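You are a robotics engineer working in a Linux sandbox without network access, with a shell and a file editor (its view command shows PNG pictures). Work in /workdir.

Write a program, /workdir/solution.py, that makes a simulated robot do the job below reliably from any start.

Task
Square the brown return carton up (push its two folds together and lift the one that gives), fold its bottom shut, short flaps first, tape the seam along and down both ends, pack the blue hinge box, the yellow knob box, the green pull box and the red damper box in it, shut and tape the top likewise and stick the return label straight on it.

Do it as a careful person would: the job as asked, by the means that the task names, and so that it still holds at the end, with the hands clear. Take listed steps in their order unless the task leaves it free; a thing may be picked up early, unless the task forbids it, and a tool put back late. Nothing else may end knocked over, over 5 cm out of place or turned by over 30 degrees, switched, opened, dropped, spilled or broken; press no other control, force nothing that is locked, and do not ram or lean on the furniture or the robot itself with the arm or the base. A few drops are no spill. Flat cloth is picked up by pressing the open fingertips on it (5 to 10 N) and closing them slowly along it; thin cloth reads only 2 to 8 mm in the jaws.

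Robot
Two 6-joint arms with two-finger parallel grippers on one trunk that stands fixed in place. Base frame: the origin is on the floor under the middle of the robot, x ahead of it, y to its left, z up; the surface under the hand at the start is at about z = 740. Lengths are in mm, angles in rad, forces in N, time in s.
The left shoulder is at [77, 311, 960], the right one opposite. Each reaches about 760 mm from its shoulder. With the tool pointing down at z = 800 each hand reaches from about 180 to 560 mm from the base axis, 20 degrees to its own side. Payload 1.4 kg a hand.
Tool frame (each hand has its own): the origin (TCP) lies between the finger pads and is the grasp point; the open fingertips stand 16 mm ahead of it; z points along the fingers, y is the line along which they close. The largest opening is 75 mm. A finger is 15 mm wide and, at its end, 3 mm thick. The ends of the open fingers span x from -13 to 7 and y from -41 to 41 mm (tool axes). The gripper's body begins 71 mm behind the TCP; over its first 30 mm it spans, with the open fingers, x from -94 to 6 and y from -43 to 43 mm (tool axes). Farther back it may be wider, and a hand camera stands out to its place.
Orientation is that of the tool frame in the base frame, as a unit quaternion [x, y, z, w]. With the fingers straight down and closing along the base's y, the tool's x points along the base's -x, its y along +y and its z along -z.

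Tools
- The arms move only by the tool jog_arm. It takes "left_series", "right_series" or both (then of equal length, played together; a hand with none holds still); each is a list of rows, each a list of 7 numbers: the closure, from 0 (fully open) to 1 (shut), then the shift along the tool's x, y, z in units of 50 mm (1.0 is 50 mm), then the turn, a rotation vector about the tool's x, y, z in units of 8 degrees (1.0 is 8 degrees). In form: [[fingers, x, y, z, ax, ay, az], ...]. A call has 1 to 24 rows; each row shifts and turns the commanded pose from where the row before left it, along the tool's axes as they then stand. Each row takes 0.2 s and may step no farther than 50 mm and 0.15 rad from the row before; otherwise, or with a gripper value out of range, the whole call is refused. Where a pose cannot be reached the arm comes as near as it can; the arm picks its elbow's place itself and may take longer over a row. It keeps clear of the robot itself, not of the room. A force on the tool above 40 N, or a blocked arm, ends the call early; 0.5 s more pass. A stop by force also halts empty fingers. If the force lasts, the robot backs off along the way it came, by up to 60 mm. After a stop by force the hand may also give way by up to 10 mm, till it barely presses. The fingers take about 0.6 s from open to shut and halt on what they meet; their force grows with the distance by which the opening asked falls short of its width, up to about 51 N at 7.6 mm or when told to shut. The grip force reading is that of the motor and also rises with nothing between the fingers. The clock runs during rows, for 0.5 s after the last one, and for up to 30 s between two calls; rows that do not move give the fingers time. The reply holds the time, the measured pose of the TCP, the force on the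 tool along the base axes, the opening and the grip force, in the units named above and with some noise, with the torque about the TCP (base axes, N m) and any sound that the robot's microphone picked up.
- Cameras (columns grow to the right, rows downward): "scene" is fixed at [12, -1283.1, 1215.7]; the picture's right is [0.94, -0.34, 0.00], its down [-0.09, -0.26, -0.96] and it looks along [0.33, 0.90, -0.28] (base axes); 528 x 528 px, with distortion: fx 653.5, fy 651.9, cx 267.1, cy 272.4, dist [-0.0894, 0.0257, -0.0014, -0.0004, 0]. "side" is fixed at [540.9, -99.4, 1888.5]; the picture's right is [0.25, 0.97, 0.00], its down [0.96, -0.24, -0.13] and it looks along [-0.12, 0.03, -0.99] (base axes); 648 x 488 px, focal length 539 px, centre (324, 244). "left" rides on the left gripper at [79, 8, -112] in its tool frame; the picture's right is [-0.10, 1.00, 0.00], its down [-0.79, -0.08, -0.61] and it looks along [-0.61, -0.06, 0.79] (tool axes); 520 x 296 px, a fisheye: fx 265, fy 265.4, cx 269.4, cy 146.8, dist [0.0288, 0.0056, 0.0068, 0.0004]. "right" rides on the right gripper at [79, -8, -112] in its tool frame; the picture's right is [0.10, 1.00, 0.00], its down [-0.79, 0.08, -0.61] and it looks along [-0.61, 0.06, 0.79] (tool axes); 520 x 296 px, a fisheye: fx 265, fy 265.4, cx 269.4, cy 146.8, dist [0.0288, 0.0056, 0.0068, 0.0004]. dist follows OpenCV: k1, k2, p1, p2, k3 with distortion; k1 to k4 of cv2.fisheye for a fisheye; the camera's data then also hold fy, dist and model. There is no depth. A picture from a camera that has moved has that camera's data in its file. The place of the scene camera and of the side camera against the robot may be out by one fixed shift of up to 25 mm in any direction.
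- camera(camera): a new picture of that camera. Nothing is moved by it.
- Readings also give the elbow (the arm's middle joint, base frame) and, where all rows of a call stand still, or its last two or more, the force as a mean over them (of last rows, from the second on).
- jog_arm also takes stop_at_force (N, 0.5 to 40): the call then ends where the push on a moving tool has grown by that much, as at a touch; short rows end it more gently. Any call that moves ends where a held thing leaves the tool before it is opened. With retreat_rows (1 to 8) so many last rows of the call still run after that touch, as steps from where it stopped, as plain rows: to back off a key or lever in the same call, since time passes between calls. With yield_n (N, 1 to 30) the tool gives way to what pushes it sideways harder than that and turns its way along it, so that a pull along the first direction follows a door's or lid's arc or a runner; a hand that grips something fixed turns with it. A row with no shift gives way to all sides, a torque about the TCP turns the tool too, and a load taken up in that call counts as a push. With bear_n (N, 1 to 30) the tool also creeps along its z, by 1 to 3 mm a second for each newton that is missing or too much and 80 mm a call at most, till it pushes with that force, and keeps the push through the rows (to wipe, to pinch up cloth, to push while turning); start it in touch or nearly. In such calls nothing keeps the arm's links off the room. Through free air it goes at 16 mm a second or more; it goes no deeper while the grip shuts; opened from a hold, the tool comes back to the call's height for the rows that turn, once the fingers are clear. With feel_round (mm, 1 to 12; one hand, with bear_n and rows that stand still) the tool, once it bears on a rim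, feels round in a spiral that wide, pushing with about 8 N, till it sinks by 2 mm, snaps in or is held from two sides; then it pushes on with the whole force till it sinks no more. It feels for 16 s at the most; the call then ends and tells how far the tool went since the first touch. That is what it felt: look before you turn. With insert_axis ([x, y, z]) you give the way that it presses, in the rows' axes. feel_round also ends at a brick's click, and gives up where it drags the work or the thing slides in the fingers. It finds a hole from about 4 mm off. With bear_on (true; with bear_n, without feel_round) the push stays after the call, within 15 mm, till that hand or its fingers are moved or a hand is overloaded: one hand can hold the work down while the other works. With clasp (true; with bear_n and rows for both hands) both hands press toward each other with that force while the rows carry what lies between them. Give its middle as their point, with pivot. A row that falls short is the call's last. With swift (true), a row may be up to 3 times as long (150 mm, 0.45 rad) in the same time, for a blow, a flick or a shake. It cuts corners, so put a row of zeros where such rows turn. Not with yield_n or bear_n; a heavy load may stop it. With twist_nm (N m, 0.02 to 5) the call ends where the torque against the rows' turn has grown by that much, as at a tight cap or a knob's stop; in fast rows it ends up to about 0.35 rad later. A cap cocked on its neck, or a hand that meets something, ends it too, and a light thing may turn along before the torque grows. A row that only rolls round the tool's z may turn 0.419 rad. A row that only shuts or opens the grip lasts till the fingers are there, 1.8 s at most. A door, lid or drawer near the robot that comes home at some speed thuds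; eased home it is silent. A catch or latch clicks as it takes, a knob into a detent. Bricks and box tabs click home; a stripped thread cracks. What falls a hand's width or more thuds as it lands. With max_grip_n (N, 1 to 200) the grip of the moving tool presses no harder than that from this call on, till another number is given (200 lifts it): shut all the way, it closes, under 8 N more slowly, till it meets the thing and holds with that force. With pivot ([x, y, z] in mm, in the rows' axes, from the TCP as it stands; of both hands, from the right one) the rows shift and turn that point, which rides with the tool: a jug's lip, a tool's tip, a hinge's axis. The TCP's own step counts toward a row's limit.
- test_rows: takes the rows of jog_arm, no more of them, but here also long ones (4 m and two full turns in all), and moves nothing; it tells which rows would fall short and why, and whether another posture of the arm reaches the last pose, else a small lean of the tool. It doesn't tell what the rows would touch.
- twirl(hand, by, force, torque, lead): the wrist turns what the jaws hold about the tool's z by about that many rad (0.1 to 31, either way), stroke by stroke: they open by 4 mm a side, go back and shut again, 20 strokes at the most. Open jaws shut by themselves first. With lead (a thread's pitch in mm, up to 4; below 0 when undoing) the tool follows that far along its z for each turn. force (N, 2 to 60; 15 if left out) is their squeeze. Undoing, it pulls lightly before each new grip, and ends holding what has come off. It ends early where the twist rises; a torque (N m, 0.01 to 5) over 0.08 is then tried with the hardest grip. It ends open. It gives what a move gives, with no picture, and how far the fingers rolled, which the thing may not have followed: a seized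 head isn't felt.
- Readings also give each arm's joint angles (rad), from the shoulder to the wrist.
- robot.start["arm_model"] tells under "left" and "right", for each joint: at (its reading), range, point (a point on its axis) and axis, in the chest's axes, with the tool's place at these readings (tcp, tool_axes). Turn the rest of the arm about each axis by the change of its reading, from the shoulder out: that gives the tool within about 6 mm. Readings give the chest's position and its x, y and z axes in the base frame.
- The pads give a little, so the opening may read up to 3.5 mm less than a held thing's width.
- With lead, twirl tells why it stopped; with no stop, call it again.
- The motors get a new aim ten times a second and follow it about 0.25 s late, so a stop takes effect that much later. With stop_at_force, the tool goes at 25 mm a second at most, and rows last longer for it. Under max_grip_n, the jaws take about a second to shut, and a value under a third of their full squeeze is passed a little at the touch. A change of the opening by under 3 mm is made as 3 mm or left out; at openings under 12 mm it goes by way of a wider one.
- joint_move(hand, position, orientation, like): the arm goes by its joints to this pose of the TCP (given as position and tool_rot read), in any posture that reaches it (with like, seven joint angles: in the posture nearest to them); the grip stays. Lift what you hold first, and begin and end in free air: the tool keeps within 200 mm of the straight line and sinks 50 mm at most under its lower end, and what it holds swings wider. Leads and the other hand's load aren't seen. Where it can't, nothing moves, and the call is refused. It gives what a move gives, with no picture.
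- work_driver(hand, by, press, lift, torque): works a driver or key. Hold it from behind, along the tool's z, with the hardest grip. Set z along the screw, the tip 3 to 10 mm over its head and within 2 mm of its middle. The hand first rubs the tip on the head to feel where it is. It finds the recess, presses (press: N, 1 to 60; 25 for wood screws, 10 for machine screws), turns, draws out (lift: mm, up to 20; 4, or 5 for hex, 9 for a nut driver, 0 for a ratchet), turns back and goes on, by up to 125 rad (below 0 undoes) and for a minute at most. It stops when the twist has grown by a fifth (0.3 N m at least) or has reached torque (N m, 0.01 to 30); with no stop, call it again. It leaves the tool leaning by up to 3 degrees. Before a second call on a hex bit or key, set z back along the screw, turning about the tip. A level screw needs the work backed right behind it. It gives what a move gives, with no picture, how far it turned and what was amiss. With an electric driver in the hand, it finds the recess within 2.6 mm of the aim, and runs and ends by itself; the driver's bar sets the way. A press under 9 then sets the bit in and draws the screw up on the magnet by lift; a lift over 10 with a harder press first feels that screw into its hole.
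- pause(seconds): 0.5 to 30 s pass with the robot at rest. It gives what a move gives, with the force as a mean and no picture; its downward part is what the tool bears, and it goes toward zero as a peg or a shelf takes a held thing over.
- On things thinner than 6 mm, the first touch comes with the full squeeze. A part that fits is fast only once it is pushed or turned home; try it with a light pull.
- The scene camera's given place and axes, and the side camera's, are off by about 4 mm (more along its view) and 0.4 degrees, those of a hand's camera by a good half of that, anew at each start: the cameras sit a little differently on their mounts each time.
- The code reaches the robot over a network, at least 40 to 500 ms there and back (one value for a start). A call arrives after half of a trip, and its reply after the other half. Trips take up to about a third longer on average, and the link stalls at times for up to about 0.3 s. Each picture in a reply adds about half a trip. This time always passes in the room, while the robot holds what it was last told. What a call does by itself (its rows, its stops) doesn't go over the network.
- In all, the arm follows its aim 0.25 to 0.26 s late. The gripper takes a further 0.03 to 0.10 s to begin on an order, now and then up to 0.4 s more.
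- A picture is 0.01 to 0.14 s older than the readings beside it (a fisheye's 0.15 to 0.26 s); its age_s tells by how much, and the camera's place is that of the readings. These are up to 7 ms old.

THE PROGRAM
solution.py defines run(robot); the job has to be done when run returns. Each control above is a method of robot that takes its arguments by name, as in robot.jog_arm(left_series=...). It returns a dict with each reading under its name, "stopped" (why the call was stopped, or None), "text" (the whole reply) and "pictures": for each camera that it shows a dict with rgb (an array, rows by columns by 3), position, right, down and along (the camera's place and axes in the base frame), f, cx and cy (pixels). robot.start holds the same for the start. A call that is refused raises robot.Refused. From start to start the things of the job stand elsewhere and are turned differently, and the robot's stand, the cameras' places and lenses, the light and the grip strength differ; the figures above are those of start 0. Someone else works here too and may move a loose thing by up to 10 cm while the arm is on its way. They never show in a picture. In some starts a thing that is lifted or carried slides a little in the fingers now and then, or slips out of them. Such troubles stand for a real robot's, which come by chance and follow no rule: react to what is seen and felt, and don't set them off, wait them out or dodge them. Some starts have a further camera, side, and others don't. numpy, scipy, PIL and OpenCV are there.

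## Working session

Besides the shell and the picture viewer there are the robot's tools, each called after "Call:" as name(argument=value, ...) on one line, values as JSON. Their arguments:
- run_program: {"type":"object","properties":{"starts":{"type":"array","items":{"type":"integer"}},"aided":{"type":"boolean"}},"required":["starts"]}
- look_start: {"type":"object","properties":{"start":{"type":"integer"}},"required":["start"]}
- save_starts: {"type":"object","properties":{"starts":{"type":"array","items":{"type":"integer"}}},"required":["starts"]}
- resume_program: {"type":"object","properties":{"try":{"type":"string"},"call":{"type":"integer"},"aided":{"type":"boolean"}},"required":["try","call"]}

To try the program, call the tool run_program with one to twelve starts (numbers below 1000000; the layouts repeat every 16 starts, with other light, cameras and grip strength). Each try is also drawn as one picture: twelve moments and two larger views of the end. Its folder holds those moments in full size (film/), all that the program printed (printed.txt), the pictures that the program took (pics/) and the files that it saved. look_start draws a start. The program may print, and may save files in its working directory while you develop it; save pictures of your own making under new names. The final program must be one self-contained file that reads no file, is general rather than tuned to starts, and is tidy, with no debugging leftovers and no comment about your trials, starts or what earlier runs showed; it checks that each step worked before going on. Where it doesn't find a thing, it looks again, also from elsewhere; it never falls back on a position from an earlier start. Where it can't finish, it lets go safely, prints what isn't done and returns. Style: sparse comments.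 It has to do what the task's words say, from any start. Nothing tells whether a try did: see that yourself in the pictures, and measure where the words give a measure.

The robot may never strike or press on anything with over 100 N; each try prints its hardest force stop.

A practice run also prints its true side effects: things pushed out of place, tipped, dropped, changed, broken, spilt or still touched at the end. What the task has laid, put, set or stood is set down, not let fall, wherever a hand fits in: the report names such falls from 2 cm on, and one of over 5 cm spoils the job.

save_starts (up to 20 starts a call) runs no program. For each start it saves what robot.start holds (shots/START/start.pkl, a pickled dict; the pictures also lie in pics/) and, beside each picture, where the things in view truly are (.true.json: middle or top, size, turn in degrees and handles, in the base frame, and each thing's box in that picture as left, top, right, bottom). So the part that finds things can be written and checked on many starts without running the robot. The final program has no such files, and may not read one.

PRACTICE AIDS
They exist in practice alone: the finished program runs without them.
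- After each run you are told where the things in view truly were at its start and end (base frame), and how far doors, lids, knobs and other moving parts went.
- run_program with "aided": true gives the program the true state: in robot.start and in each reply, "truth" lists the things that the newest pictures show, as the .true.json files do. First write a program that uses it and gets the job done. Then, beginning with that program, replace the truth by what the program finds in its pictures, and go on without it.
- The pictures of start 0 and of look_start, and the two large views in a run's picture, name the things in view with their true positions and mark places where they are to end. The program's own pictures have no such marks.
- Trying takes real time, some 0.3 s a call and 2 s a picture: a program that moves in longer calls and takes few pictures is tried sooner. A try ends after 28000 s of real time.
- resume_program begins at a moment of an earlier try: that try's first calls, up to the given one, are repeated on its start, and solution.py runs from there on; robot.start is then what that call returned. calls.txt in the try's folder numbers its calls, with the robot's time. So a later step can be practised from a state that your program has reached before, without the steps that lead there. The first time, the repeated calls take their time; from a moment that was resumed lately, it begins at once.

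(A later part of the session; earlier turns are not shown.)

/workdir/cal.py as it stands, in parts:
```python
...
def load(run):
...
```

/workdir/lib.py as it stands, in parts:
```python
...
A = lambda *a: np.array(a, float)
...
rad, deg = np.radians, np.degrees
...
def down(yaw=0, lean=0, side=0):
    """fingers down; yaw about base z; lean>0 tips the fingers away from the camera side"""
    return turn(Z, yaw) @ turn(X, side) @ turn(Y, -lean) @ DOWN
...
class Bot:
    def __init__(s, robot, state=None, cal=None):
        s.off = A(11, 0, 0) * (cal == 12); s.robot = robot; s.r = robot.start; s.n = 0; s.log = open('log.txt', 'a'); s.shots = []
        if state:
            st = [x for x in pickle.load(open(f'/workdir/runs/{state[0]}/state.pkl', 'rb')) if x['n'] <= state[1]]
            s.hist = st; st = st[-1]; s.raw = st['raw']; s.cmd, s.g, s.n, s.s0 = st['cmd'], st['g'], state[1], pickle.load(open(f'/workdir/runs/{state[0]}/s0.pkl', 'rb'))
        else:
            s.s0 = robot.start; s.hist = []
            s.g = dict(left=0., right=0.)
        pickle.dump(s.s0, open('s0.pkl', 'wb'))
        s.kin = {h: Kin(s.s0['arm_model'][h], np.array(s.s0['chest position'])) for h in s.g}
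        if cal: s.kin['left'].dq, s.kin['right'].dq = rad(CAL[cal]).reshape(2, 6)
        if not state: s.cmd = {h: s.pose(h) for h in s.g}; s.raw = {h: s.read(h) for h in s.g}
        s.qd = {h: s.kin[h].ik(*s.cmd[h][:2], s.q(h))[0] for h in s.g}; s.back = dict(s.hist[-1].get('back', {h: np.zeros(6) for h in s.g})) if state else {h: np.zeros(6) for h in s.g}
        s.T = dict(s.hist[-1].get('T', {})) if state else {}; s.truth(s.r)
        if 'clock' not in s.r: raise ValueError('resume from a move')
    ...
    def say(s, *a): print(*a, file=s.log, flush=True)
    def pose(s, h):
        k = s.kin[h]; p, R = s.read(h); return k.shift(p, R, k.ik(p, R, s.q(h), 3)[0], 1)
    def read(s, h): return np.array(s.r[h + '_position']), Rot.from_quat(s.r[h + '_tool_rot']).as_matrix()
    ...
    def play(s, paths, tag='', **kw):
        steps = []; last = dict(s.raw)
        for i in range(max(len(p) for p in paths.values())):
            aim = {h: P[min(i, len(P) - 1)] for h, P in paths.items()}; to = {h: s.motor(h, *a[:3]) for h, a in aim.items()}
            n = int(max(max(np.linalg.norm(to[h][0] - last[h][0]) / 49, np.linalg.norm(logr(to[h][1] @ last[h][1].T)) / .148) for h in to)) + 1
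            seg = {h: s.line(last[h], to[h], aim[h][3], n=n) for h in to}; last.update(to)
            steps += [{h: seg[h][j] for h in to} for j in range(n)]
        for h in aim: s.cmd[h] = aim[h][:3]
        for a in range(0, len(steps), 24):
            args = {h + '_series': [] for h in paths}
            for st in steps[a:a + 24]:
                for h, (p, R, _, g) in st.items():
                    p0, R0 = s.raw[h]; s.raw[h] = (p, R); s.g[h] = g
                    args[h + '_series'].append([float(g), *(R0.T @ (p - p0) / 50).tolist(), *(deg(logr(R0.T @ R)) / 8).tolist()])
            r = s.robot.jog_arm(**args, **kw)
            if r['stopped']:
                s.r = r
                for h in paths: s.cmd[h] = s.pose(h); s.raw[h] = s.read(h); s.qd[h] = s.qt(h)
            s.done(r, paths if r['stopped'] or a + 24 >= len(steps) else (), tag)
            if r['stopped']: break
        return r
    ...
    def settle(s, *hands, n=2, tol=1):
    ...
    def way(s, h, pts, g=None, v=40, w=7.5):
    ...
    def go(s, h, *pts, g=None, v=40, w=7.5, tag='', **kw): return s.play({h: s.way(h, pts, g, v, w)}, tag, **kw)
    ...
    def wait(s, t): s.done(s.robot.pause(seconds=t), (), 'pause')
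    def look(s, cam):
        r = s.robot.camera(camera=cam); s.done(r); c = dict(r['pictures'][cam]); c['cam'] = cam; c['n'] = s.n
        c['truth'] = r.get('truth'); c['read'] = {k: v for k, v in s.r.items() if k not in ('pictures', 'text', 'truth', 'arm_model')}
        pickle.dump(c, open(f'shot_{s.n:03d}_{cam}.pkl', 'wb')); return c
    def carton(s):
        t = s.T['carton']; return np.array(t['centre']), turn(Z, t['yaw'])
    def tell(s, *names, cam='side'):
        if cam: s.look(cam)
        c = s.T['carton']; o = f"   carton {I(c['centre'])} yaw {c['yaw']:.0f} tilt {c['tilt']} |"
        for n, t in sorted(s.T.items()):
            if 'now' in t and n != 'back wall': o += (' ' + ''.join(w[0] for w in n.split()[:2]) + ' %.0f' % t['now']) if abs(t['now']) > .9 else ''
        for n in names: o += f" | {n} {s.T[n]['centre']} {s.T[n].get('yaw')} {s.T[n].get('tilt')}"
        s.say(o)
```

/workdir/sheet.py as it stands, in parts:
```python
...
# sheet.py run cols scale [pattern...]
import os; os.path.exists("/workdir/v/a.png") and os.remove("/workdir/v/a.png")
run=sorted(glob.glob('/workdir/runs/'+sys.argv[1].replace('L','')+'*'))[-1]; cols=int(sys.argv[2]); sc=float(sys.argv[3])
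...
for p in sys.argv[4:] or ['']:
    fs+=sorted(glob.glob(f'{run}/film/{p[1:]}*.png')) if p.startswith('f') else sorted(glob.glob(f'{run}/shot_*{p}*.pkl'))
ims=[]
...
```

Call:
resume_program(try="018_start12", call=13, aided=true)

```text
start 12: the program ran to its end; ended at 32 s after 19 calls; force stops 0; side effects: return carton front bottom is still touched; picture: runs/019_start12/film.png
truly, at the start (base frame, mm): brown return carton middle [430.0, 133.0, 742.0], turned -94.0 degrees; blue hinge box middle [457.0, 318.0, 759.0], turned 5.0 degrees; brown return carton inside top [386.0, 137.0, 818.0], turned -94.0 degrees; yellow knob box middle [555.0, 435.0, 759.0], turned 135.0 degrees; green pull box middle [685.0, 58.0, 755.0], turned -119.0 degrees; red damper box middle [673.0, 280.0, 754.0], turned -76.0 degrees; return label middle [547.0, -405.0, 815.0], turned -90.0 degrees; brown return carton back bottom flap middle [330.0, -9.0, 751.0], turned to 0.0 degrees (shut 90.0, open 0.0); brown return carton back wall middle [418.0, -16.0, 751.0], turned to 178.0 degrees (shut 90.0, open 0.0); brown return carton left bottom flap middle [348.0, 175.0, 748.0], turned to 0.0 degrees (shut 90.0, open 0.0); brown return carton left wall middle [433.0, 168.0, 748.0], turned to 2.0 degrees (shut 90.0, open 0.0); brown return carton front bottom flap middle [341.0, 140.0, 742.0], turned to 0.0 degrees (shut 90.0, open 0.0); brown return carton back top flap middle [507.0, -23.0, 751.0], turned to 0.0 degrees (shut 90.0, open 0.0); brown return carton left top flap middle [517.0, 162.0, 748.0], turned to 0.0 degrees (shut 90.0, open 0.0); brown return carton front top flap middle [519.0, 126.0, 742.0], turned to 0.0 degrees (shut 90.0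, open 0.0); red tape gun middle [545.0, -205.0, 769.0], turned 24.0 degrees
truly, at the end (base frame, mm): brown return carton middle [444.0, 130.0, 742.0], turned -97.0 degrees; blue hinge box middle [457.0, 318.0, 759.0], turned 5.0 degrees; brown return carton inside top [399.0, 136.0, 819.0], turned -97.0 degrees; yellow knob box middle [555.0, 435.0, 759.0], turned 135.0 degrees; green pull box middle [685.0, 58.0, 755.0], turned -119.0 degrees; red damper box middle [673.0, 280.0, 754.0], turned -76.0 degrees; return label middle [547.0, -405.0, 815.0], turned -90.0 degrees; brown return carton front bottom flap middle [356.0, 141.0, 742.0], turned to -0.0 degrees (shut 90.0, open 0.0); brown return carton right bottom flap middle [337.0, -43.0, 744.0], turned to -0.1 degrees (shut 90.0, open 0.0); brown return carton left bottom flap middle [364.0, 176.0, 748.0], turned to 0.4 degrees (shut 90.0, open 0.0); brown return carton back bottom flap middle [337.0, -8.0, 751.0], turned to 0.4 degrees (shut 90.0, open 0.0); brown return carton back wall middle [426.0, -18.0, 751.0], turned to 178.0 degrees (shut 90.0, open 0.0); brown return carton left wall middle [448.0, 165.0, 748.0], turned to 2.0 degrees (shut 90.0, open 0.0); brown return carton back top flap middle [514.0, -29.0, 751.0], turned to 0.0 degrees (shut 90.0, open 0.0); brown return carton front top flap middle [532.0, 120.0, 742.0], turned to 0.0 degrees (shut 90.0, open 0.0); brown return carton left top flap middle [532.0, 155.0, 748.0], turned to 0.0 degrees (shut 90.0, open 0.0)
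truly, parts that move: brown return carton back bottom flap turns from 90 (shut) to 0 (open) degrees: 0 at the start, 0 to 0.4 on the way, 0.4 at the end; brown return carton back wall turns from 90 (shut) to 0 (open) degrees: 178 at the start, 177.3 to 178 on the way, 178 at the end; brown return carton left bottom flap turns from 90 (shut) to 0 (open) degrees: 0 at the start, 0 to 0.4 on the way, 0.4 at the end; brown return carton left wall turns from 90 (shut) to 0 (open) degrees: 2 at the start, 2 to 2.7 on the way, 2 at the end; brown return carton front bottom flap turns from 90 (shut) to 0 (open) degrees: 0 at the start, 0 to 0 on the way, -0 at the end; brown return carton back top flap turns from 90 (shut) to 0 (open) degrees: 0 at the start, 0 to 0 on the way, 0 at the end; brown return carton left top flap turns from 90 (shut) to 0 (open) degrees: 0 at the start, 0 to 0 on the way, 0 at the end; brown return carton front top flap turns from 90 (shut) to 0 (open) degrees: 0 at the start, 0 to 0 on the way, 0 at the end
```

```bash
cd /workdir; ./ll; cat > crop.py <<'E'
import sys,glob,cv2,pickle,os,numpy as np
# crop.py run cols scale x0 y0 x1 y1 patterns
os.path.exists("/workdir/v/a.png") and os.remove("/workdir/v/a.png")
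run=sorted(glob.glob('/workdir/runs/'+sys.argv[1].replace('L','')+'*'))[-1]; cols=int(sys.argv[2]); sc=float(sys.argv[3]); x0,y0,x1,y1=map(int,sys.argv[4:8])
ims=[]
for p in sys.argv[8:]:
  for f in sorted(glob.glob(f'{run}/shot_*{p}*.pkl')):
    im=pickle.load(open(f,'rb'))['rgb'][y0:y1,x0:x1,::-1]; im=(255*(im/255)**.65).astype('u1')
    im=cv2.resize(im,None,fx=sc,fy=sc,interpolation=cv2.INTER_CUBIC); cv2.putText(im,f.split('shot_')[1][:5],(3,15),0,.5,(0,255,0),1); ims.append(im)
while len(ims)%cols: ims.append(ims[0]*0)
cv2.imwrite('/workdir/v/a.png',np.vstack([np.hstack(ims[i:i+cols]) for i in range(0,len(ims),cols)]))
E
python3 crop.py L 6 1.6 170 70 320 190 right left
```

```text
 carton [433 130 742] yaw -97 tilt 0 | lw 2
15 r [311 -96 777] lag [-1 -6 -4] [-1 1 -1] F [0 -1 -2] o 75 
 carton [433 130 742] yaw -97 tilt 0 | lw 2 rw 2 | right wall [410.0, -54.0, 744.0] None None
18 r [311 -96 778] lag [-1 -6 -6] [-1 1 -1] F [0 -2 -2] o 75 
 carton [433 130 742] yaw -97 tilt 0 | lw 2 rw 2 | right wall [410.0, -54.0, 745.0] None None
21 r [311 -96 778] lag [-1 -6 -9] [-2 0 -1] F [0 -1 -4] o 75 
 carton [433 130 742] yaw -97 tilt 0 | lw 2 rw 2 | right wall [410.0, -54.0, 745.0] None None
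24 r [311 -97 779] lag [-2 -6 -11] [-2 1 -1] F [0 -2 -4] o 75 
 carton [433 130 742] yaw -97 tilt 0 | lw 3 rw 3 | right wall [410.0, -54.0, 745.0] None None
27 r [310 -98 781] lag [-2 -7 -13] [-3 0 -1] F [0 -1 -4] o 75 
 carton [433 130 742] yaw -97 tilt 0 | lw 3 rw 3 | right wall [410.0, -54.0, 745.0] None None
30 r [312 -93 796] lag [0 -2 -4] [-1 0 0] F [0 0 -1] o 75 
 carton [433 130 742] yaw -97 tilt 0 | lw 2 rw 2 | right wall [410.0, -53.0, 744.0] None None
```

View /workdir/v/a.png

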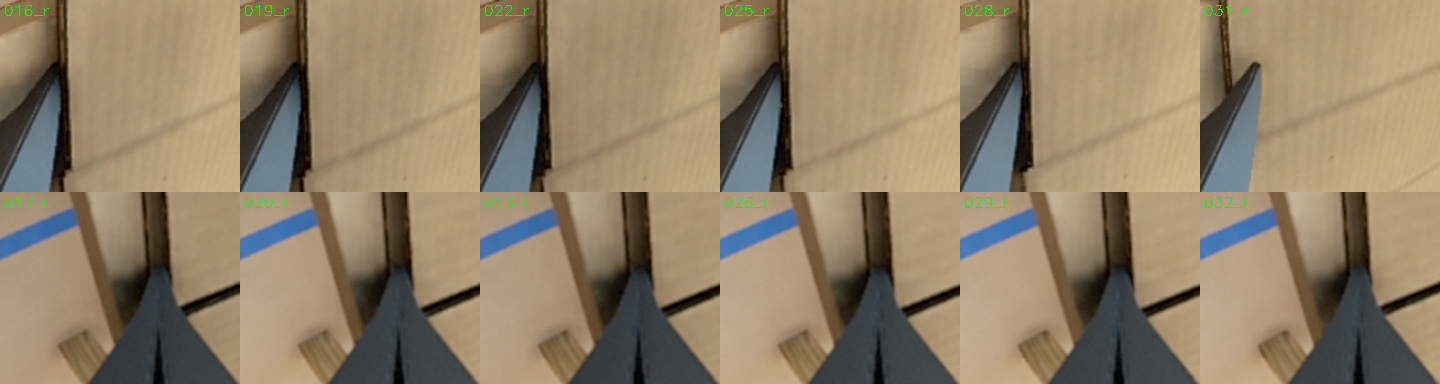

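```bash
cd /workdir; cat > solution.py <<'E'
import sys; sys.path.insert(0,'/workdir')
from lib import *
def run(robot):
    b=Bot(robot,('015_start12',15),cal=12); b.tell()
    c,C=b.carton(); c[2]=740; yaw=b.T['carton']['yaw']
    W=lambda x,y,z:c+C@A(x,y,z)
    one=lambda p,R,F=(0,0,0):(p-R@A(-3,-39,16),R,C@A(*F))
    RR=down(yaw+90,0,42); y=-90
    b.go('right',one(W(280,y,50),RR),g=0); b.go('right',one(W(275,y,10),RR)); b.go('right',one(W(275,y,0),RR,(0,0,-1)),v=4)
    b.go('right',one(W(252,y,0),RR,(-1,0,-1)),v=4); b.tell(cam='right')
    for z in (3,6,9,12,16,22,30):
        b.go('right',one(W(252-z*z/300,y,z),RR,(-1,0,0)),v=3); b.tell(cam='right')
E
python3 dry.py 12
```

```text
dry ok
```

Call:
resume_program(try="015_start12", call=15, aided=true)

```text
start 12: the program ran to its end; ended at 39 s after 20 calls; force stops 0; side effects: return carton right bottom is still touched; return carton front bottom is still touched; picture: runs/020_start12/film.png
truly, at the start (base frame, mm): brown return carton middle [430.0, 133.0, 742.0], turned -94.0 degrees; blue hinge box middle [457.0, 318.0, 759.0], turned 5.0 degrees; brown return carton inside top [386.0, 137.0, 818.0], turned -94.0 degrees; yellow knob box middle [555.0, 435.0, 759.0], turned 135.0 degrees; green pull box middle [685.0, 58.0, 755.0], turned -119.0 degrees; red damper box middle [673.0, 280.0, 754.0], turned -76.0 degrees; return label middle [547.0, -405.0, 815.0], turned -90.0 degrees; brown return carton back bottom flap middle [330.0, -9.0, 751.0], turned to 0.0 degrees (shut 90.0, open 0.0); brown return carton back wall middle [418.0, -16.0, 751.0], turned to 178.0 degrees (shut 90.0, open 0.0); brown return carton left bottom flap middle [348.0, 175.0, 748.0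], turned to 0.0 degrees (shut 90.0, open 0.0); brown return carton left wall middle [433.0, 168.0, 748.0], turned to 2.0 degrees (shut 90.0, open 0.0); brown return carton front bottom flap middle [341.0, 140.0, 742.0], turned to 0.0 degrees (shut 90.0, open 0.0); brown return carton back top flap middle [507.0, -23.0, 751.0], turned to 0.0 degrees (shut 90.0, open 0.0); brown return carton left top flap middle [517.0, 162.0, 748.0], turned to 0.0 degrees (shut 90.0, open 0.0); brown return carton front top flap middle [519.0, 126.0, 742.0], turned to 0.0 degrees (shut 90.0, open 0.0); red tape gun middle [545.0, -205.0, 769.0], turned 24.0 degrees
truly, at the end (base frame, mm): brown return carton middle [437.0, 131.0, 742.0], turned -95.0 degrees; blue hinge box middle [457.0, 318.0, 759.0], turned 5.0 degrees; brown return carton inside top [393.0, 135.0, 819.0], turned -95.0 degrees; yellow knob box middle [555.0, 435.0, 759.0], turned 135.0 degrees; green pull box middle [685.0, 58.0, 755.0], turned -119.0 degrees; red damper box middle [673.0, 280.0, 754.0], turned -76.0 degrees; return label middle [547.0, -405.0, 815.0], turned -90.0 degrees; brown return carton front bottom flap middle [348.0, 140.0, 742.0], turned to -0.0 degrees (shut 90.0, open 0.0); brown return carton right bottom flap middle [335.0, -44.0, 757.0], turned to 0.8 degrees (shut 90.0, open 0.0); brown return carton left bottom flap middle [356.0, 176.0, 761.0], turned to -0.1 degrees (shut 90.0, open 0.0); brown return carton back bottom flap middle [335.0, -7.0, 776.0], turned to 0.0 degrees (shut 90.0, open 0.0); brown return carton right wall middle [420.0, -52.0, 757.0], turned to 11.5 degrees (shut 90.0, open 0.0); brown return carton left wall middle [440.0, 168.0, 761.0], turned to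 11.5 degrees (shut 90.0, open 0.0); brown return carton back wall middle [423.0, -15.0, 776.0], turned to 168.5 degrees (shut 90.0, open 0.0); brown return carton front top flap middle [525.0, 123.0, 742.0], turned to 0.0 degrees (shut 90.0, open 0.0); brown return carton left top flap middle [525.0, 160.0, 761.0], turned to 0.0 degrees (shut 90.0, open 0.0)
truly, parts that move: brown return carton back bottom flap turns from 90 (shut) to 0 (open) degrees: 0 at the start, 0 to 0 on the way, 0 at the end; brown return carton back wall turns from 90 (shut) to 0 (open) degrees: 178 at the start, 168.5 to 178 on the way, 168.5 at the end; brown return carton left bottom flap turns from 90 (shut) to 0 (open) degrees: 0 at the start, -0.1 to 0 on the way, -0.1 at the end; brown return carton left wall turns from 90 (shut) to 0 (open) degrees: 2 at the start, 2 to 11.5 on the way, 11.5 at the end; brown return carton front bottom flap turns from 90 (shut) to 0 (open) degrees: 0 at the start, 0 to 0 on the way, -0 at the end; brown return carton back top flap turns from 90 (shut) to 0 (open) degrees: 0 at the start, 0 to 0 on the way, 0 at the end; brown return carton left top flap turns from 90 (shut) to 0 (open) degrees: 0 at the start, 0 to 0 on the way, 0 at the end; brown return carton front top flap turns from 90 (shut) to 0 (open) degrees: 0 at the start, 0 to 0 on the way, 0 at the end
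```

```bash
cd /workdir; ./ll
```

```text
 carton [426 131 742] yaw -95 tilt 0 | lw 2
17 r [308 -122 825] lag [-3 -1 -2] [0 1 0] F [2 1 0] o 75 
18 r [311 -117 788] lag [0 0 0] [0 0 0] F [-1 0 1] o 75 
19 r [309 -118 776] lag [-2 -1 -2] [0 0 0] F [-1 0 0] o 75 
20 r [313 -99 776] lag [0 -6 -2] [-1 0 -1] F [0 -5 5] o 75 
 carton [426 131 742] yaw -95 tilt 0 | lw 2 rw 2
22 r [314 -99 776] lag [1 -5 -5] [-1 0 -1] F [1 -4 -3] o 75 
 carton [426 131 742] yaw -95 tilt 0 | lw 2 rw 2
24 r [313 -99 779] lag [0 -6 -5] [-1 0 -1] F [0 -3 -2] o 75 
 carton [426 131 742] yaw -95 tilt 0 | lw 3 rw 3
26 r [313 -98 781] lag [0 -5 -6] [-2 0 -1] F [1 -3 -1] o 75 
 carton [426 131 742] yaw -95 tilt 0 | lw 4 rw 4
28 r [313 -99 784] lag [0 -5 -6] [-2 0 -1] F [0 -1 -2] o 75 
 carton [426 131 742] yaw -95 tilt 0 | lw 5 rw 5
30 r [313 -98 787] lag [0 -5 -7] [-2 0 -1] F [0 -2 -2] o 75 
 carton [426 131 742] yaw -95 tilt 0 | lw 6 rw 6
32 r [313 -97 793] lag [0 -5 -7] [-2 0 -1] F [0 -1 -2] o 75 
 carton [426 131 742] yaw -95 tilt 0 | lw 9 rw 9
34 r [314 -96 800] lag [0 -6 -8] [-2 0 -1] F [0 -2 -1] o 75 
 carton [426 131 742] yaw -95 tilt 0 | lw 12 rw 12
```

```bash
cd /workdir; cat > solution.py <<'E'
import sys; sys.path.insert(0,'/workdir')
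from lib import *
def run(robot):
    b=Bot(robot,('015_start12',2),cal=12); b.tell()
    c,C=b.carton(); c[2]=740; yaw=b.T['carton']['yaw']
    W=lambda x,y,z:c+C@A(x,y,z)
    tip=lambda p,R,F=(0,0,0):(p-R@A(-3,0,14),R,C@A(*F))
    one=lambda p,R,F=(0,0,0):(p-R@A(-3,-39,16),R,C@A(*F))
    RL=down(yaw,0,25)
    b.go('left',tip(W(75,-140,60),RL),tip(W(75,-140,6),RL),g=1); b.go('left',tip(W(75,-100,6),RL),tip(W(75,-110,6),RL),v=8); b.tell()
    c,C=b.carton(); c[2]=740; yaw=b.T['carton']['yaw']; RL=down(yaw,0,45)
    b.go('left',tip(W(25,-137,11),RL))
    b.go('left',tip(W(25,-125,9),RL),tip(W(25,-115,5),RL),v=3); b.tell(); b.look('left')
    b.go('left',tip(W(25,-115,5),RL,(0,0,-8)),v=3); b.tell(); b.look('left')
    c,C=b.carton(); c[2]=740; yaw=b.T['carton']['yaw']
    RR=down(yaw+90,0,42); y=-60
    b.go('right',one(W(280,y,50),RR),g=0); b.go('right',one(W(275,y,10),RR)); b.go('right',one(W(275,y,0),RR,(0,0,-1)),v=4)
    b.go('right',one(W(252,y,0),RR,(-1,0,-1)),v=4); b.tell(); b.look('right')
    def arc(t):
        a=rad(t); r=150-10-12*min(1,t/50); return one(W(110+r*np.cos(a)+3*np.sin(a),y,r*np.sin(a)),RR,(-1.5,0,2*np.cos(a)))
    t0=0
    for t in (15,30,50,70,90,105):
        b.go('right',*[arc(u) for u in np.linspace(t0,t,5)[1:]],v=8); b.tell(); t0=t
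    b.look('right')
    b.go('right',one(W(110,y,128),RR),one(W(130,y,135),RR),v=8); b.tell(); b.wait(3); b.tell()
E
python3 dry.py 12
```

```text
dry ok
```

Call:
resume_program(try="015_start12", call=2, aided=true)

```text
start 12: the program ran to its end; ended at 50 s after 34 calls; force stops 0; side effects: return carton front bottom is still touched; picture: runs/021_start12/film.png
truly, at the start (base frame, mm): brown return carton middle [430.0, 133.0, 742.0], turned -94.0 degrees; blue hinge box middle [457.0, 318.0, 759.0], turned 5.0 degrees; brown return carton inside top [386.0, 137.0, 818.0], turned -94.0 degrees; yellow knob box middle [555.0, 435.0, 759.0], turned 135.0 degrees; green pull box middle [685.0, 58.0, 755.0], turned -119.0 degrees; red damper box middle [673.0, 280.0, 754.0], turned -76.0 degrees; return label middle [547.0, -405.0, 815.0], turned -90.0 degrees; brown return carton back bottom flap middle [330.0, -9.0, 751.0], turned to 0.0 degrees (shut 90.0, open 0.0); brown return carton back wall middle [418.0, -16.0, 751.0], turned to 178.0 degrees (shut 90.0, open 0.0); brown return carton left bottom flap middle [348.0, 175.0, 748.0], turned to 0.0 degrees (shut 90.0, open 0.0); brown return carton left wall middle [433.0, 168.0, 748.0], turned to 2.0 degrees (shut 90.0, open 0.0); brown return carton front bottom flap middle [341.0, 140.0, 742.0], turned to 0.0 degrees (shut 90.0, open 0.0); brown return carton back top flap middle [507.0, -23.0, 751.0], turned to 0.0 degrees (shut 90.0, open 0.0); brown return carton left top flap middle [517.0, 162.0, 748.0], turned to 0.0 degrees (shut 90.0, open 0.0); brown return carton front top flap middle [519.0, 126.0, 742.0], turned to 0.0 degrees (shut 90.0, open 0.0);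 red tape gun middle [545.0, -205.0, 769.0], turned 24.0 degrees
truly, at the end (base frame, mm): brown return carton middle [466.0, 161.0, 743.0], turned -93.0 degrees; blue hinge box middle [457.0, 318.0, 759.0], turned 5.0 degrees; brown return carton inside top [424.0, 163.0, 821.0], turned -93.0 degrees; yellow knob box middle [555.0, 435.0, 759.0], turned 135.0 degrees; green pull box middle [685.0, 58.0, 755.0], turned -119.0 degrees; red damper box middle [673.0, 280.0, 754.0], turned -76.0 degrees; return label middle [547.0, -405.0, 815.0], turned -90.0 degrees; brown return carton front bottom flap middle [378.0, 166.0, 745.0], turned to 0.7 degrees (shut 90.0, open 0.0); brown return carton left bottom flap middle [384.0, 201.0, 752.0], turned to -0.3 degrees (shut 90.0, open 0.0); brown return carton back bottom flap middle [370.0, 16.0, 755.0], turned to -0.9 degrees (shut 90.0, open 0.0); brown return carton left wall middle [468.0, 196.0, 749.0], turned to 2.0 degrees (shut 90.0, open 0.0); brown return carton back wall middle [459.0, 11.0, 752.0], turned to 178.0 degrees (shut 90.0, open 0.0); brown return carton back top flap middle [547.0, 7.0, 751.0], turned to -0.8 degrees (shut 90.0, open 0.0); brown return carton front top flap middle [555.0, 156.0, 742.0], turned to 1.3 degrees (shut 90.0, open 0.0); brown return carton left top flap middle [553.0, 192.0, 748.0], turned to -1.1 degrees (shut 90.0, open 0.0); red tape gun middle [547.0, -208.0, 769.0], turned 21.0 degrees
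truly, parts that move: brown return carton back bottom flap turns from 90 (shut) to 0 (open) degrees: 0 at the start, -0.9 to 0.5 on the way, -0.9 at the end; brown return carton back wall turns from 90 (shut) to 0 (open) degrees: 178 at the start, 178 to 178 on the way, 178 at the end; brown return carton left bottom flap turns from 90 (shut) to 0 (open) degrees: 0 at the start, -0.3 to 2.1 on the way, -0.3 at the end; brown return carton left wall turns from 90 (shut) to 0 (open) degrees: 2 at the start, 2 to 2 on the way, 2 at the end; brown return carton front bottom flap turns from 90 (shut) to 0 (open) degrees: 0 at the start, -1.7 to 0.7 on the way, 0.7 at the end; brown return carton back top flap turns from 90 (shut) to 0 (open) degrees: 0 at the start, -0.8 to 0.2 on the way, -0.8 at the end; brown return carton left top flap turns from 90 (shut) to 0 (open) degrees: 0 at the start, -1.1 to 0 on the way, -1.1 at the end; brown return carton front top flap turns from 90 (shut) to 0 (open) degrees: 0 at the start, 0 to 1.3 on the way, 1.3 at the end
```

```bash
cd /workdir; ./ll
```

```text
 carton [419 133 742] yaw -94 tilt 0 | lw 2
4 l [267 72 760] lag [-2 0 2] [0 0 0] F [0 0 1] o 0 
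5 l [296 71 756] lag [-3 2 -2] [0 0 0] F [0 -1 0] o 0 
 carton [444 134 742] yaw -95 tilt 0 | lw 2
7 l [297 122 762] lag [1 -3 1] [0 1 0] F [0 -1 1] o 0 
8 l [319 121 760] lag [2 -2 5] [0 0 0] F [-1 0 3] o 0 
 carton [457 134 742] yaw -95 tilt 0 | lw 2
11 l [319 119 758] lag [1 -4 3] [0 0 0] F [-4 2 11] o 0 
 carton [458 134 742] yaw -95 tilt 0 | lw 2
14 r [373 -122 829] lag [1 -1 1] [0 0 0] F [0 0 1] o 75 
15 r [373 -117 790] lag [0 0 2] [0 0 0] F [1 -1 2] o 75 
16 r [371 -117 777] lag [-2 -1 -1] [0 0 0] F [0 -1 2] o 75 
17 r [374 -100 774] lag [-1 -7 -4] [-1 1 -1] F [-2 -5 2] o 75 
 carton [458 134 742] yaw -95 tilt 0 | lw 2
20 r [379 -94 805] lag [3 -10 -8] [-2 -1 -1] F [0 -4 -3] o 75 
 carton [446 142 804] yaw -92 tilt 29 | fb -2 lb 2 lw 2 rw 2
22 r [381 -64 847] lag [4 4 3] [1 -1 0] F [0 0 0] o 75 
 carton [455 161 743] yaw -93 tilt 1 | ft 1 lw 2 rw 2
24 r [381 -30 881] lag [1 6 5] [2 0 0] F [2 0 -1] o 75 
 carton [455 161 743] yaw -93 tilt 1 | ft 1 lw 2 rw 2
26 r [384 7 906] lag [1 5 8] [2 -1 0] F [-1 0 0] o 75 
 carton [455 161 743] yaw -93 tilt 1 | ft 1 lw 2 rw 2
28 r [386 50 910] lag [-1 5 4] [1 -1 0] F [-2 -2 0] o 75 
 carton [455 161 743] yaw -93 tilt 1 | ft 1 lw 2 rw 2
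30 r [390 83 905] lag [0 4 3] [1 -1 0] F [-2 -2 0] o 75 
 carton [455 161 743] yaw -93 tilt 1 | ft 1 lw 2 rw 2
33 r [386 28 908] lag [0 0 -5] [0 0 0] F [3 2 -1] o 75 
 carton [455 161 743] yaw -93 tilt 1 | ft 1 lt -1 lw 2 rw 2
 carton [455 161 743] yaw -93 tilt 1 | ft 1 lt -1 lw 2 rw 2
```

```bash
cd /workdir
cat > solution.py <<'E'
import sys; sys.path.insert(0,'/workdir')
from lib import *
def run(robot):
    b=Bot(robot,('020_start12',34),cal=12); b.tell()
    c,C=b.carton(); c[2]=740; yaw=b.T['carton']['yaw']
    W=lambda x,y,z:c+C@A(x,y,z)
    tip=lambda p,R,F=(0,0,0):(p-R@A(-3,0,14),R,C@A(*F))
    one=lambda p,R,F=(0,0,0):(p-R@A(-3,-39,16),R,C@A(*F))
    RR=down(yaw+90,0,60); y=-92; RL=down(yaw,0,40)
    b.go('right',one(W(246,y,33),RR,(0,0,1.5)),v=3,w=3); b.tell(); b.look('right')
    b.go('left',one(W(25,-122,5),RL),one(W(25,-128,12),RL),one(W(25,-140,25),RL),v=4); b.tell()
    b.go('left',one(W(25,-140,70),RL)); RL=down(yaw,0,35)
    b.go('left',tip(W(25,-135,80),RL),g=1); b.tell(); c,C=b.carton(); c[2]=740
    b.go('left',tip(W(25,-135,15),RL)); b.go('left',tip(W(25,-117,10),RL),tip(W(25,-117,3),RL,(0,0,-8)),v=5); b.tell(); b.look('left')
    def arc(t):
        a=rad(t); r=150-10-12*min(1,t/50); return one(W(110+r*np.cos(a)+3*np.sin(a),y+30*min(1,max(0,t-30)/30),r*np.sin(a)),down(yaw+90,0,60-15*min(1,(t-15)/50)),(-1,0,2*np.cos(a)))
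    t0=15
    for t in (30,50,70,90,105):
        b.go('right',*[arc(u) for u in np.linspace(t0,t,5)[1:]],v=8); b.tell(); t0=t
    b.go('right',one(W(110,y+30,128),RR),one(W(130,y+30,135),RR),v=8); b.tell(); b.wait(3); b.tell()
E
python3 dry.py 12
```

```text
dry ok
```

Call:
resume_program(try="020_start12", call=34, aided=true)

```text
start 12: the program ran to its end; ended at 76 s after 27 calls; force stops 0; side effects: none; picture: runs/022_start12/film.png
truly, at the start (base frame, mm): brown return carton middle [430.0, 133.0, 742.0], turned -94.0 degrees; blue hinge box middle [457.0, 318.0, 759.0], turned 5.0 degrees; brown return carton inside top [386.0, 137.0, 818.0], turned -94.0 degrees; yellow knob box middle [555.0, 435.0, 759.0], turned 135.0 degrees; green pull box middle [685.0, 58.0, 755.0], turned -119.0 degrees; red damper box middle [673.0, 280.0, 754.0], turned -76.0 degrees; return label middle [547.0, -405.0, 815.0], turned -90.0 degrees; brown return carton back bottom flap middle [330.0, -9.0, 751.0], turned to 0.0 degrees (shut 90.0, open 0.0); brown return carton back wall middle [418.0, -16.0, 751.0], turned to 178.0 degrees (shut 90.0, open 0.0); brown return carton left bottom flap middle [348.0, 175.0, 748.0], turned to 0.0 degrees (shut 90.0, open 0.0); brown return carton left wall middle [433.0, 168.0, 748.0], turned to 2.0 degrees (shut 90.0, open 0.0); brown return carton front bottom flap middle [341.0, 140.0, 742.0], turned to 0.0 degrees (shut 90.0, open 0.0); brown return carton back top flap middle [507.0, -23.0, 751.0], turned to 0.0 degrees (shut 90.0, open 0.0); brown return carton left top flap middle [517.0, 162.0, 748.0], turned to 0.0 degrees (shut 90.0, open 0.0); brown return carton front top flap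 middle [519.0, 126.0, 742.0], turned to 0.0 degrees (shut 90.0, open 0.0); red tape gun middle [545.0, -205.0, 769.0], turned 24.0 degrees
truly, at the end (base frame, mm): brown return carton middle [505.0, 260.0, 742.0], turned -102.0 degrees; blue hinge box middle [480.0, 410.0, 759.0], turned -11.0 degrees; brown return carton inside top [462.0, 270.0, 818.0], turned -102.0 degrees; yellow knob box middle [558.0, 439.0, 759.0], turned 132.0 degrees; green pull box middle [685.0, 58.0, 755.0], turned -119.0 degrees; red damper box middle [675.0, 281.0, 754.0], turned -78.0 degrees; return label middle [547.0, -405.0, 815.0], turned -90.0 degrees; brown return carton back bottom flap middle [386.0, 133.0, 754.0], turned to -0.2 degrees (shut 90.0, open 0.0); brown return carton right bottom flap middle [383.0, 98.0, 746.0], turned to 0.6 degrees (shut 90.0, open 0.0); brown return carton right wall middle [466.0, 79.0, 746.0], turned to 3.0 degrees (shut 90.0, open 0.0); brown return carton back wall middle [473.0, 114.0, 754.0], turned to 177.0 degrees (shut 90.0, open 0.0); brown return carton front bottom flap middle [418.0, 279.0, 742.0], turned to 0.3 degrees (shut 90.0, open 0.0); brown return carton left bottom flap middle [430.0, 313.0, 750.0], turned to 0.1 degrees (shut 90.0, open 0.0); brown return carton back top flap middle [560.0, 95.0, 754.0], turned to 0.0 degrees (shut 90.0, open 0.0); brown return carton left wall middle [513.0, 295.0, 750.0], turned to 3.0 degrees (shut 90.0, open 0.0); brown return carton front top flap middle [592.0, 241.0, 742.0], turned to 0.3 degrees (shut 90.0, open 0.0)
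truly, parts that move: brown return carton back bottom flap turns from 90 (shut) to 0 (open) degrees: 0 at the start, -0.2 to 0 on the way, -0.2 at the end; brown return carton back wall turns from 90 (shut) to 0 (open) degrees: 178 at the start, 150 to 178 on the way, 177 at the end; brown return carton left bottom flap turns from 90 (shut) to 0 (open) degrees: 0 at the start, -0.1 to 0.1 on the way, 0.1 at the end; brown return carton left wall turns from 90 (shut) to 0 (open) degrees: 2 at the start, 2 to 30 on the way, 3 at the end; brown return carton front bottom flap turns from 90 (shut) to 0 (open) degrees: 0 at the start, -2.3 to 0.3 on the way, 0.3 at the end; brown return carton back top flap turns from 90 (shut) to 0 (open) degrees: 0 at the start, 0 to 0 on the way, 0 at the end; brown return carton left top flap turns from 90 (shut) to 0 (open) degrees: 0 at the start, 0 to 0 on the way, 0 at the end; brown return carton front top flap turns from 90 (shut) to 0 (open) degrees: 0 at the start, 0 to 0.3 on the way, 0.3 at the end
```

```bash
cd /workdir; ./ll
```

```text
 carton [426 131 742] yaw -95 tilt 0 | lw 12 rw 12
36 r [312 -105 809] lag [1 -5 -6] [-2 0 -1] F [0 -1 -1] o 75 
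 carton [426 131 742] yaw -95 tilt 0 | lw 14 rw 12
39 l [303 120 799] lag [-1 1 -3] [0 0 0] F [0 -1 -1] o 75 
 carton [426 136 750] yaw -96 tilt 4 | lw 5 rw 5
41 l [304 120 845] lag [-1 0 -2] [0 0 0] F [0 0 -1] o 75 
42 l [282 120 832] lag [0 -1 0] [0 0 0] F [1 0 0] o 0 
 carton [426 136 750] yaw -96 tilt 4 | lw 5 rw 5
44 l [281 130 766] lag [0 1 -1] [0 0 0] F [-1 0 1] o 0 
45 l [295 129 751] lag [-4 2 -3] [1 2 0] F [-3 1 10] o 0 
 carton [436 135 743] yaw -97 tilt 1 | fb -2 lw 14 rb 1 rw 14
48 r [308 -73 845] lag [0 -2 -2] [0 1 -1] F [0 -4 -3] o 75 
 carton [436 135 743] yaw -97 tilt 0 | fb -1 lw 30 rb 2 rw 30
50 r [333 -34 886] lag [1 3 7] [1 -1 1] F [-2 -2 -2] o 75 
 carton [461 172 765] yaw -97 tilt 12 | lw 17 rb 1 rw 17
52 r [345 4 902] lag [-1 1 3] [0 0 0] F [-2 -2 0] o 75 
 carton [471 200 771] yaw -97 tilt 15 | lw 17 rb 1 rw 17
54 r [348 46 907] lag [-3 0 0] [0 0 0] F [-1 -1 0] o 75 
 carton [486 234 772] yaw -100 tilt 16 | lw 18 rb 1 rw 18
56 r [352 77 900] lag [-3 -2 -3] [-1 1 0] F [-2 -3 0] o 75 
 carton [495 263 770] yaw -102 tilt 14 | lw 18 rb 1 rw 18
58 r [348 19 914] lag [-1 0 -3] [0 0 0] F [1 0 0] o 75 
 carton [494 260 742] yaw -102 tilt 0 | lw 3 rw 3
 carton [494 260 742] yaw -102 tilt 0 | lw 3 rw 3
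```

```bash
cd /workdir
cat > solution.py <<'E'
import sys; sys.path.insert(0,'/workdir')
from lib import *
def run(robot):
    b=Bot(robot,('015_start12',2),cal=12)
    RL=down(-90,45); 
    b.go('left',(A(350,110,900),RL),g=0)
    for yaw,g in ((0,0),(0,1),(90,1),(90,0)):
        b.go('right',(A(350,-40,860),down(yaw)),g=g); b.settle('right'); b.look('left')
    b.go('right',(A(350,-150,860),down(0))); b.look('left'); b.look('scene')
E
python3 dry.py 12
```

```text
dry ok
```

Call:
resume_program(try="015_start12", call=2, aided=true)

```text
start 12: the program ran to its end; ended at 29 s after 20 calls; force stops 0; side effects: none; picture: runs/023_start12/film.png
truly, at the start (base frame, mm): brown return carton middle [430.0, 133.0, 742.0], turned -94.0 degrees; blue hinge box middle [457.0, 318.0, 759.0], turned 5.0 degrees; brown return carton inside top [386.0, 137.0, 818.0], turned -94.0 degrees; yellow knob box middle [555.0, 435.0, 759.0], turned 135.0 degrees; green pull box middle [685.0, 58.0, 755.0], turned -119.0 degrees; red damper box middle [673.0, 280.0, 754.0], turned -76.0 degrees; return label middle [547.0, -405.0, 815.0], turned -90.0 degrees; brown return carton back bottom flap middle [330.0, -9.0, 751.0], turned to 0.0 degrees (shut 90.0, open 0.0); brown return carton back wall middle [418.0, -16.0, 751.0], turned to 178.0 degrees (shut 90.0, open 0.0); brown return carton left bottom flap middle [348.0, 175.0, 748.0], turned to 0.0 degrees (shut 90.0, open 0.0); brown return carton left wall middle [433.0, 168.0, 748.0], turned to 2.0 degrees (shut 90.0, open 0.0); brown return carton front bottom flap middle [341.0, 140.0, 742.0], turned to 0.0 degrees (shut 90.0, open 0.0); brown return carton back top flap middle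 [507.0, -23.0, 751.0], turned to 0.0 degrees (shut 90.0, open 0.0); brown return carton left top flap middle [517.0, 162.0, 748.0], turned to 0.0 degrees (shut 90.0, open 0.0); brown return carton front top flap middle [519.0, 126.0, 742.0], turned to 0.0 degrees (shut 90.0, open 0.0); red tape gun middle [545.0, -205.0, 769.0], turned 24.0 degrees
truly, at the end (base frame, mm): brown return carton middle [430.0, 133.0, 742.0], turned -94.0 degrees; blue hinge box middle [457.0, 318.0, 759.0], turned 5.0 degrees; brown return carton inside top [386.0, 137.0, 818.0], turned -94.0 degrees; yellow knob box middle [555.0, 435.0, 759.0], turned 135.0 degrees; green pull box middle [685.0, 58.0, 755.0], turned -119.0 degrees; red damper box middle [673.0, 280.0, 754.0], turned -76.0 degrees; return label middle [547.0, -405.0, 815.0], turned -90.0 degrees; brown return carton back bottom flap middle [330.0, -9.0, 751.0], turned to 0.0 degrees (shut 90.0, open 0.0); brown return carton front bottom flap middle [341.0, 140.0, 742.0], turned to 0.0 degrees (shut 90.0, open 0.0); brown return carton left bottom flap middle [348.0, 175.0, 748.0], turned to 0.0 degrees (shut 90.0, open 0.0); brown return carton left wall middle [433.0, 168.0, 748.0], turned to 2.0 degrees (shut 90.0, open 0.0); brown return carton back wall middle [418.0, -16.0, 751.0], turned to 178.0 degrees (shut 90.0, open 0.0); brown return carton left top flap middle [517.0, 162.0, 748.0], turned to 0.0 degrees (shut 90.0, open 0.0); brown return carton front top flap middle [519.0, 126.0, 742.0], turned to 0.0 degrees (shut 90.0, open 0.0); brown return carton back top flap middle [507.0, -23.0, 751.0], turned to 0.0 degrees (shut 90.0, open 0.0); red tape gun middle [545.0, -205.0, 769.0], turned 24.0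 degrees
truly, parts that move: brown return carton back bottom flap turns from 90 (shut) to 0 (open) degrees: 0 at the start, 0 to 0 on the way, 0 at the end; brown return carton back wall turns from 90 (shut) to 0 (open) degrees: 178 at the start, 178 to 178 on the way, 178 at the end; brown return carton left bottom flap turns from 90 (shut) to 0 (open) degrees: 0 at the start, 0 to 0 on the way, 0 at the end; brown return carton left wall turns from 90 (shut) to 0 (open) degrees: 2 at the start, 2 to 2 on the way, 2 at the end; brown return carton front bottom flap turns from 90 (shut) to 0 (open) degrees: 0 at the start, 0 to 0 on the way, 0 at the end; brown return carton back top flap turns from 90 (shut) to 0 (open) degrees: 0 at the start, 0 to 0 on the way, 0 at the end; brown return carton left top flap turns from 90 (shut) to 0 (open) degrees: 0 at the start, 0 to 0 on the way, 0 at the end; brown return carton front top flap turns from 90 (shut) to 0 (open) degrees: 0 at the start, 0 to 0 on the way, 0 at the end
```

```bash
cd /workdir; ./ll; python3 crop.py L 3 1 0 0 520 296 left
```

```text
3 l [347 111 899] lag [-3 1 -1] [0 0 0] F [1 0 1] o 75 
4 r [349 -39 862] lag [-1 1 2] [0 0 0] F [-2 -2 1] o 75 
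5 settle r [351 -39 861] lag [1 1 1] [0 0 0] F [0 1 1] o 75 
6 settle r [348 -40 859] lag [-2 0 -1] [0 1 0] F [0 1 0] o 75 
8 r [348 -41 858] lag [-2 -1 -2] [0 1 0] F [0 0 1] o 0 
9 settle r [350 -40 859] lag [0 0 -1] [0 0 0] F [-1 -1 0] o 0 
11 r [350 -42 855] lag [0 -2 -5] [-1 0 -19] F [2 1 0] o 0 
 ['right hand out of reach, app: row 10 (row 10: the arm would meet the other arm; short by 0.0 mm and 0.07 rad)']
12 settle r [350 -42 855] lag [0 -2 -5] [-1 0 -19] F [2 2 0] o 0 
 ['right hand out of reach, app: row 1 (row 1: the arm would meet the other arm; short by 3.0 mm and 0.105 rad)']
13 settle r [350 -42 856] lag [0 -2 -4] [-1 0 -19] F [1 2 0] o 0 
 ['right hand out of reach, app: row 1 (row 1: the arm would meet the other arm; short by 3.0 mm and 0.105 rad)']
15 r [350 -41 855] lag [0 -1 -5] [-1 0 -19] F [2 1 0] o 75 
16 settle r [350 -41 855] lag [0 -1 -5] [-1 0 -19] F [2 1 1] o 75 
 ['right hand out of reach, app: row 1 (row 1: the arm would meet the other arm; short by 4.0 mm and 0.105 rad)']
17 settle r [350 -41 856] lag [0 -1 -4] [-1 0 -19] F [2 0 0] o 75 
 ['right hand out of reach, app: row 1 (row 1: the arm would meet the other arm; short by 5.0 mm and 0.105 rad)']
 ['right hand out of reach, app: row 22 (row 22: joint 6 at its end (1 is at the shoulder); short by 4.0 mm and 0.07 rad)']
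20 r [225 -29 861] lag [-125 121 1] [-2 -1 -61] F [0 1 -1] o 75 
 ['right hand out of reach, app: row 1 (row 1: joint 6 at its end (1 is at the shoulder); short by 8.0 mm and 0.122 rad)']
```

View /workdir/v/a.png

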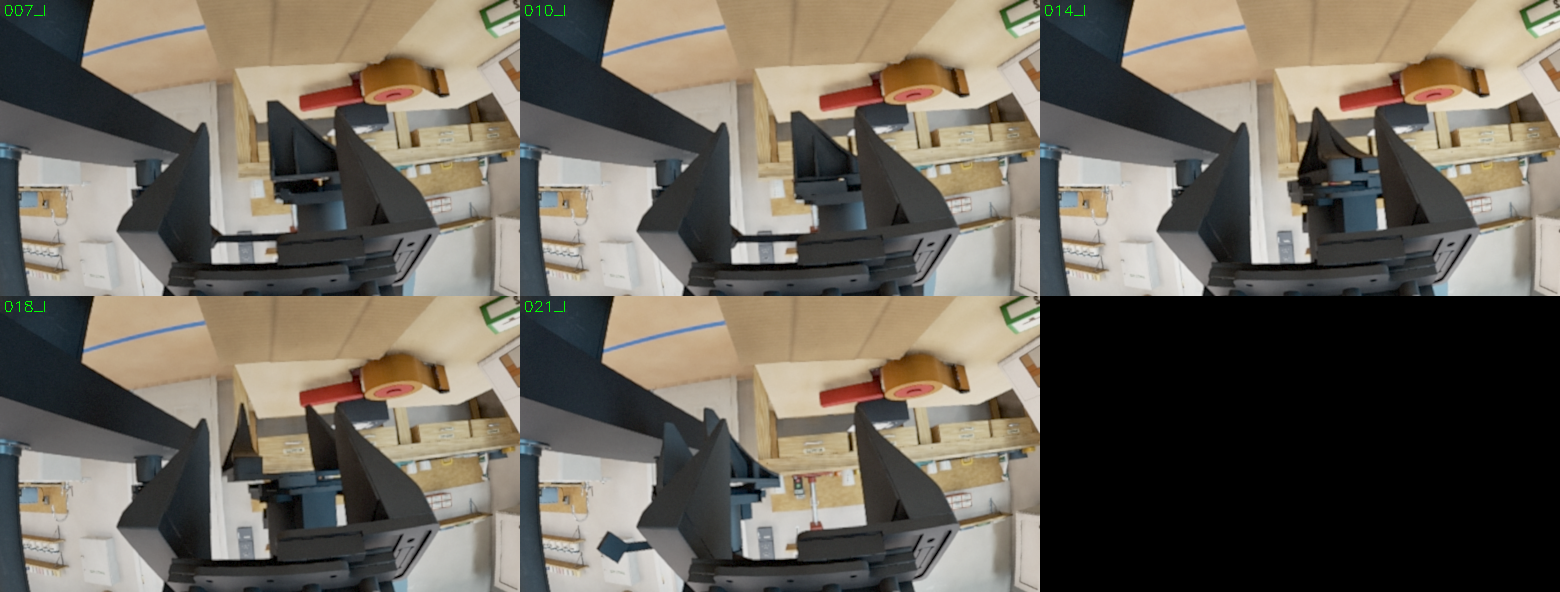

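```bash
cd /workdir
python3 - <<'E'
s=open('/workdir/lib.py').read()
s=s.replace("""            if r['stopped']:
                s.r = r
""","""            short = any('out of reach' in k for k in r)
            if short and not r['stopped']:
                s.r = r
                for h in paths:
                    if any(k.startswith(h) and 'out of reach' in k for k in r): s.raw[h] = s.read(h); s.back[h] = np.zeros(6)
            if r['stopped']:
                s.r = r
""")
open('/workdir/lib.py','w').write(s)
E
cat > solution.py <<'E'
import sys; sys.path.insert(0,'/workdir')
from lib import *
def run(robot):
    b=Bot(robot,('015_start12',2),cal=12); b.tell()
    c,C=b.carton(); c[2]=740; yaw=b.T['carton']['yaw']
    W=lambda x,y,z:c+C@A(x,y,z)
    tip=lambda p,R,F=(0,0,0):(p-R@A(0,-3,15),R,C@A(*F))
    one=lambda p,R,F=(0,0,0):(p-R@A(0,-39,16),R,C@A(*F))
    RL=down(yaw,0,25)
    b.go('left',tip(W(75,-140,60),RL),tip(W(75,-140,5),RL),g=1); b.go('left',tip(W(75,-110,5),RL),tip(W(75,-120,5),RL),v=8); b.tell()
    c,C=b.carton(); c[2]=740; yaw=b.T['carton']['yaw']; RL=down(yaw,0,35)
    b.go('left',tip(W(0,-139,11),RL)); b.go('left',tip(W(0,-139,0),RL,(0,0,-2)),v=3)
    h=lambda:(b.pose('left')[0]+b.pose('left')[1]@A(0,-3,15))[2]-740
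    z0=h(); b.say('z0',z0)
    b.go('left',tip(W(0,-139,z0+8),RL),tip(W(0,-136,z0+5),RL),v=3); b.say(h()-z0)
    b.go('left',tip(W(0,-119,z0+4.5),RL),v=3); b.say(h()-z0); b.tell(); b.look('left')
    b.go('left',tip(W(0,-119,z0+3),RL,(0,0,-8)),v=3); b.say(h()-z0); b.tell(); b.look('left')
    c,C=b.carton(); c[2]=740; yaw=b.T['carton']['yaw']
    RR=down(yaw+90,0,42); y=-105
    b.go('right',one(W(280,y,50),RR),g=0); b.go('right',one(W(275,y,10),RR)); b.go('right',one(W(275,y,0),RR,(0,0,-1)),v=4)
    b.go('right',one(W(252,y,0),RR,(-1,0,-1)),v=4); b.tell()
    def arc(t):
        a=rad(t); r=150-10-12*min(1,t/50); return one(W(110+r*np.cos(a)+3*np.sin(a),y,r*np.sin(a)),RR,(-1.,0,2*np.cos(a)))
    t0=0
    for t in (15,30,50,70,90,105):
        b.go('right',*[arc(u) for u in np.linspace(t0,t,5)[1:]],v=8); b.tell(); t0=t
    b.go('right',one(W(110,y,128),RR),one(W(130,y,135),RR),v=8); b.tell(); b.wait(3); b.tell()
E
python3 dry.py 12
```

```text
dry ok
```

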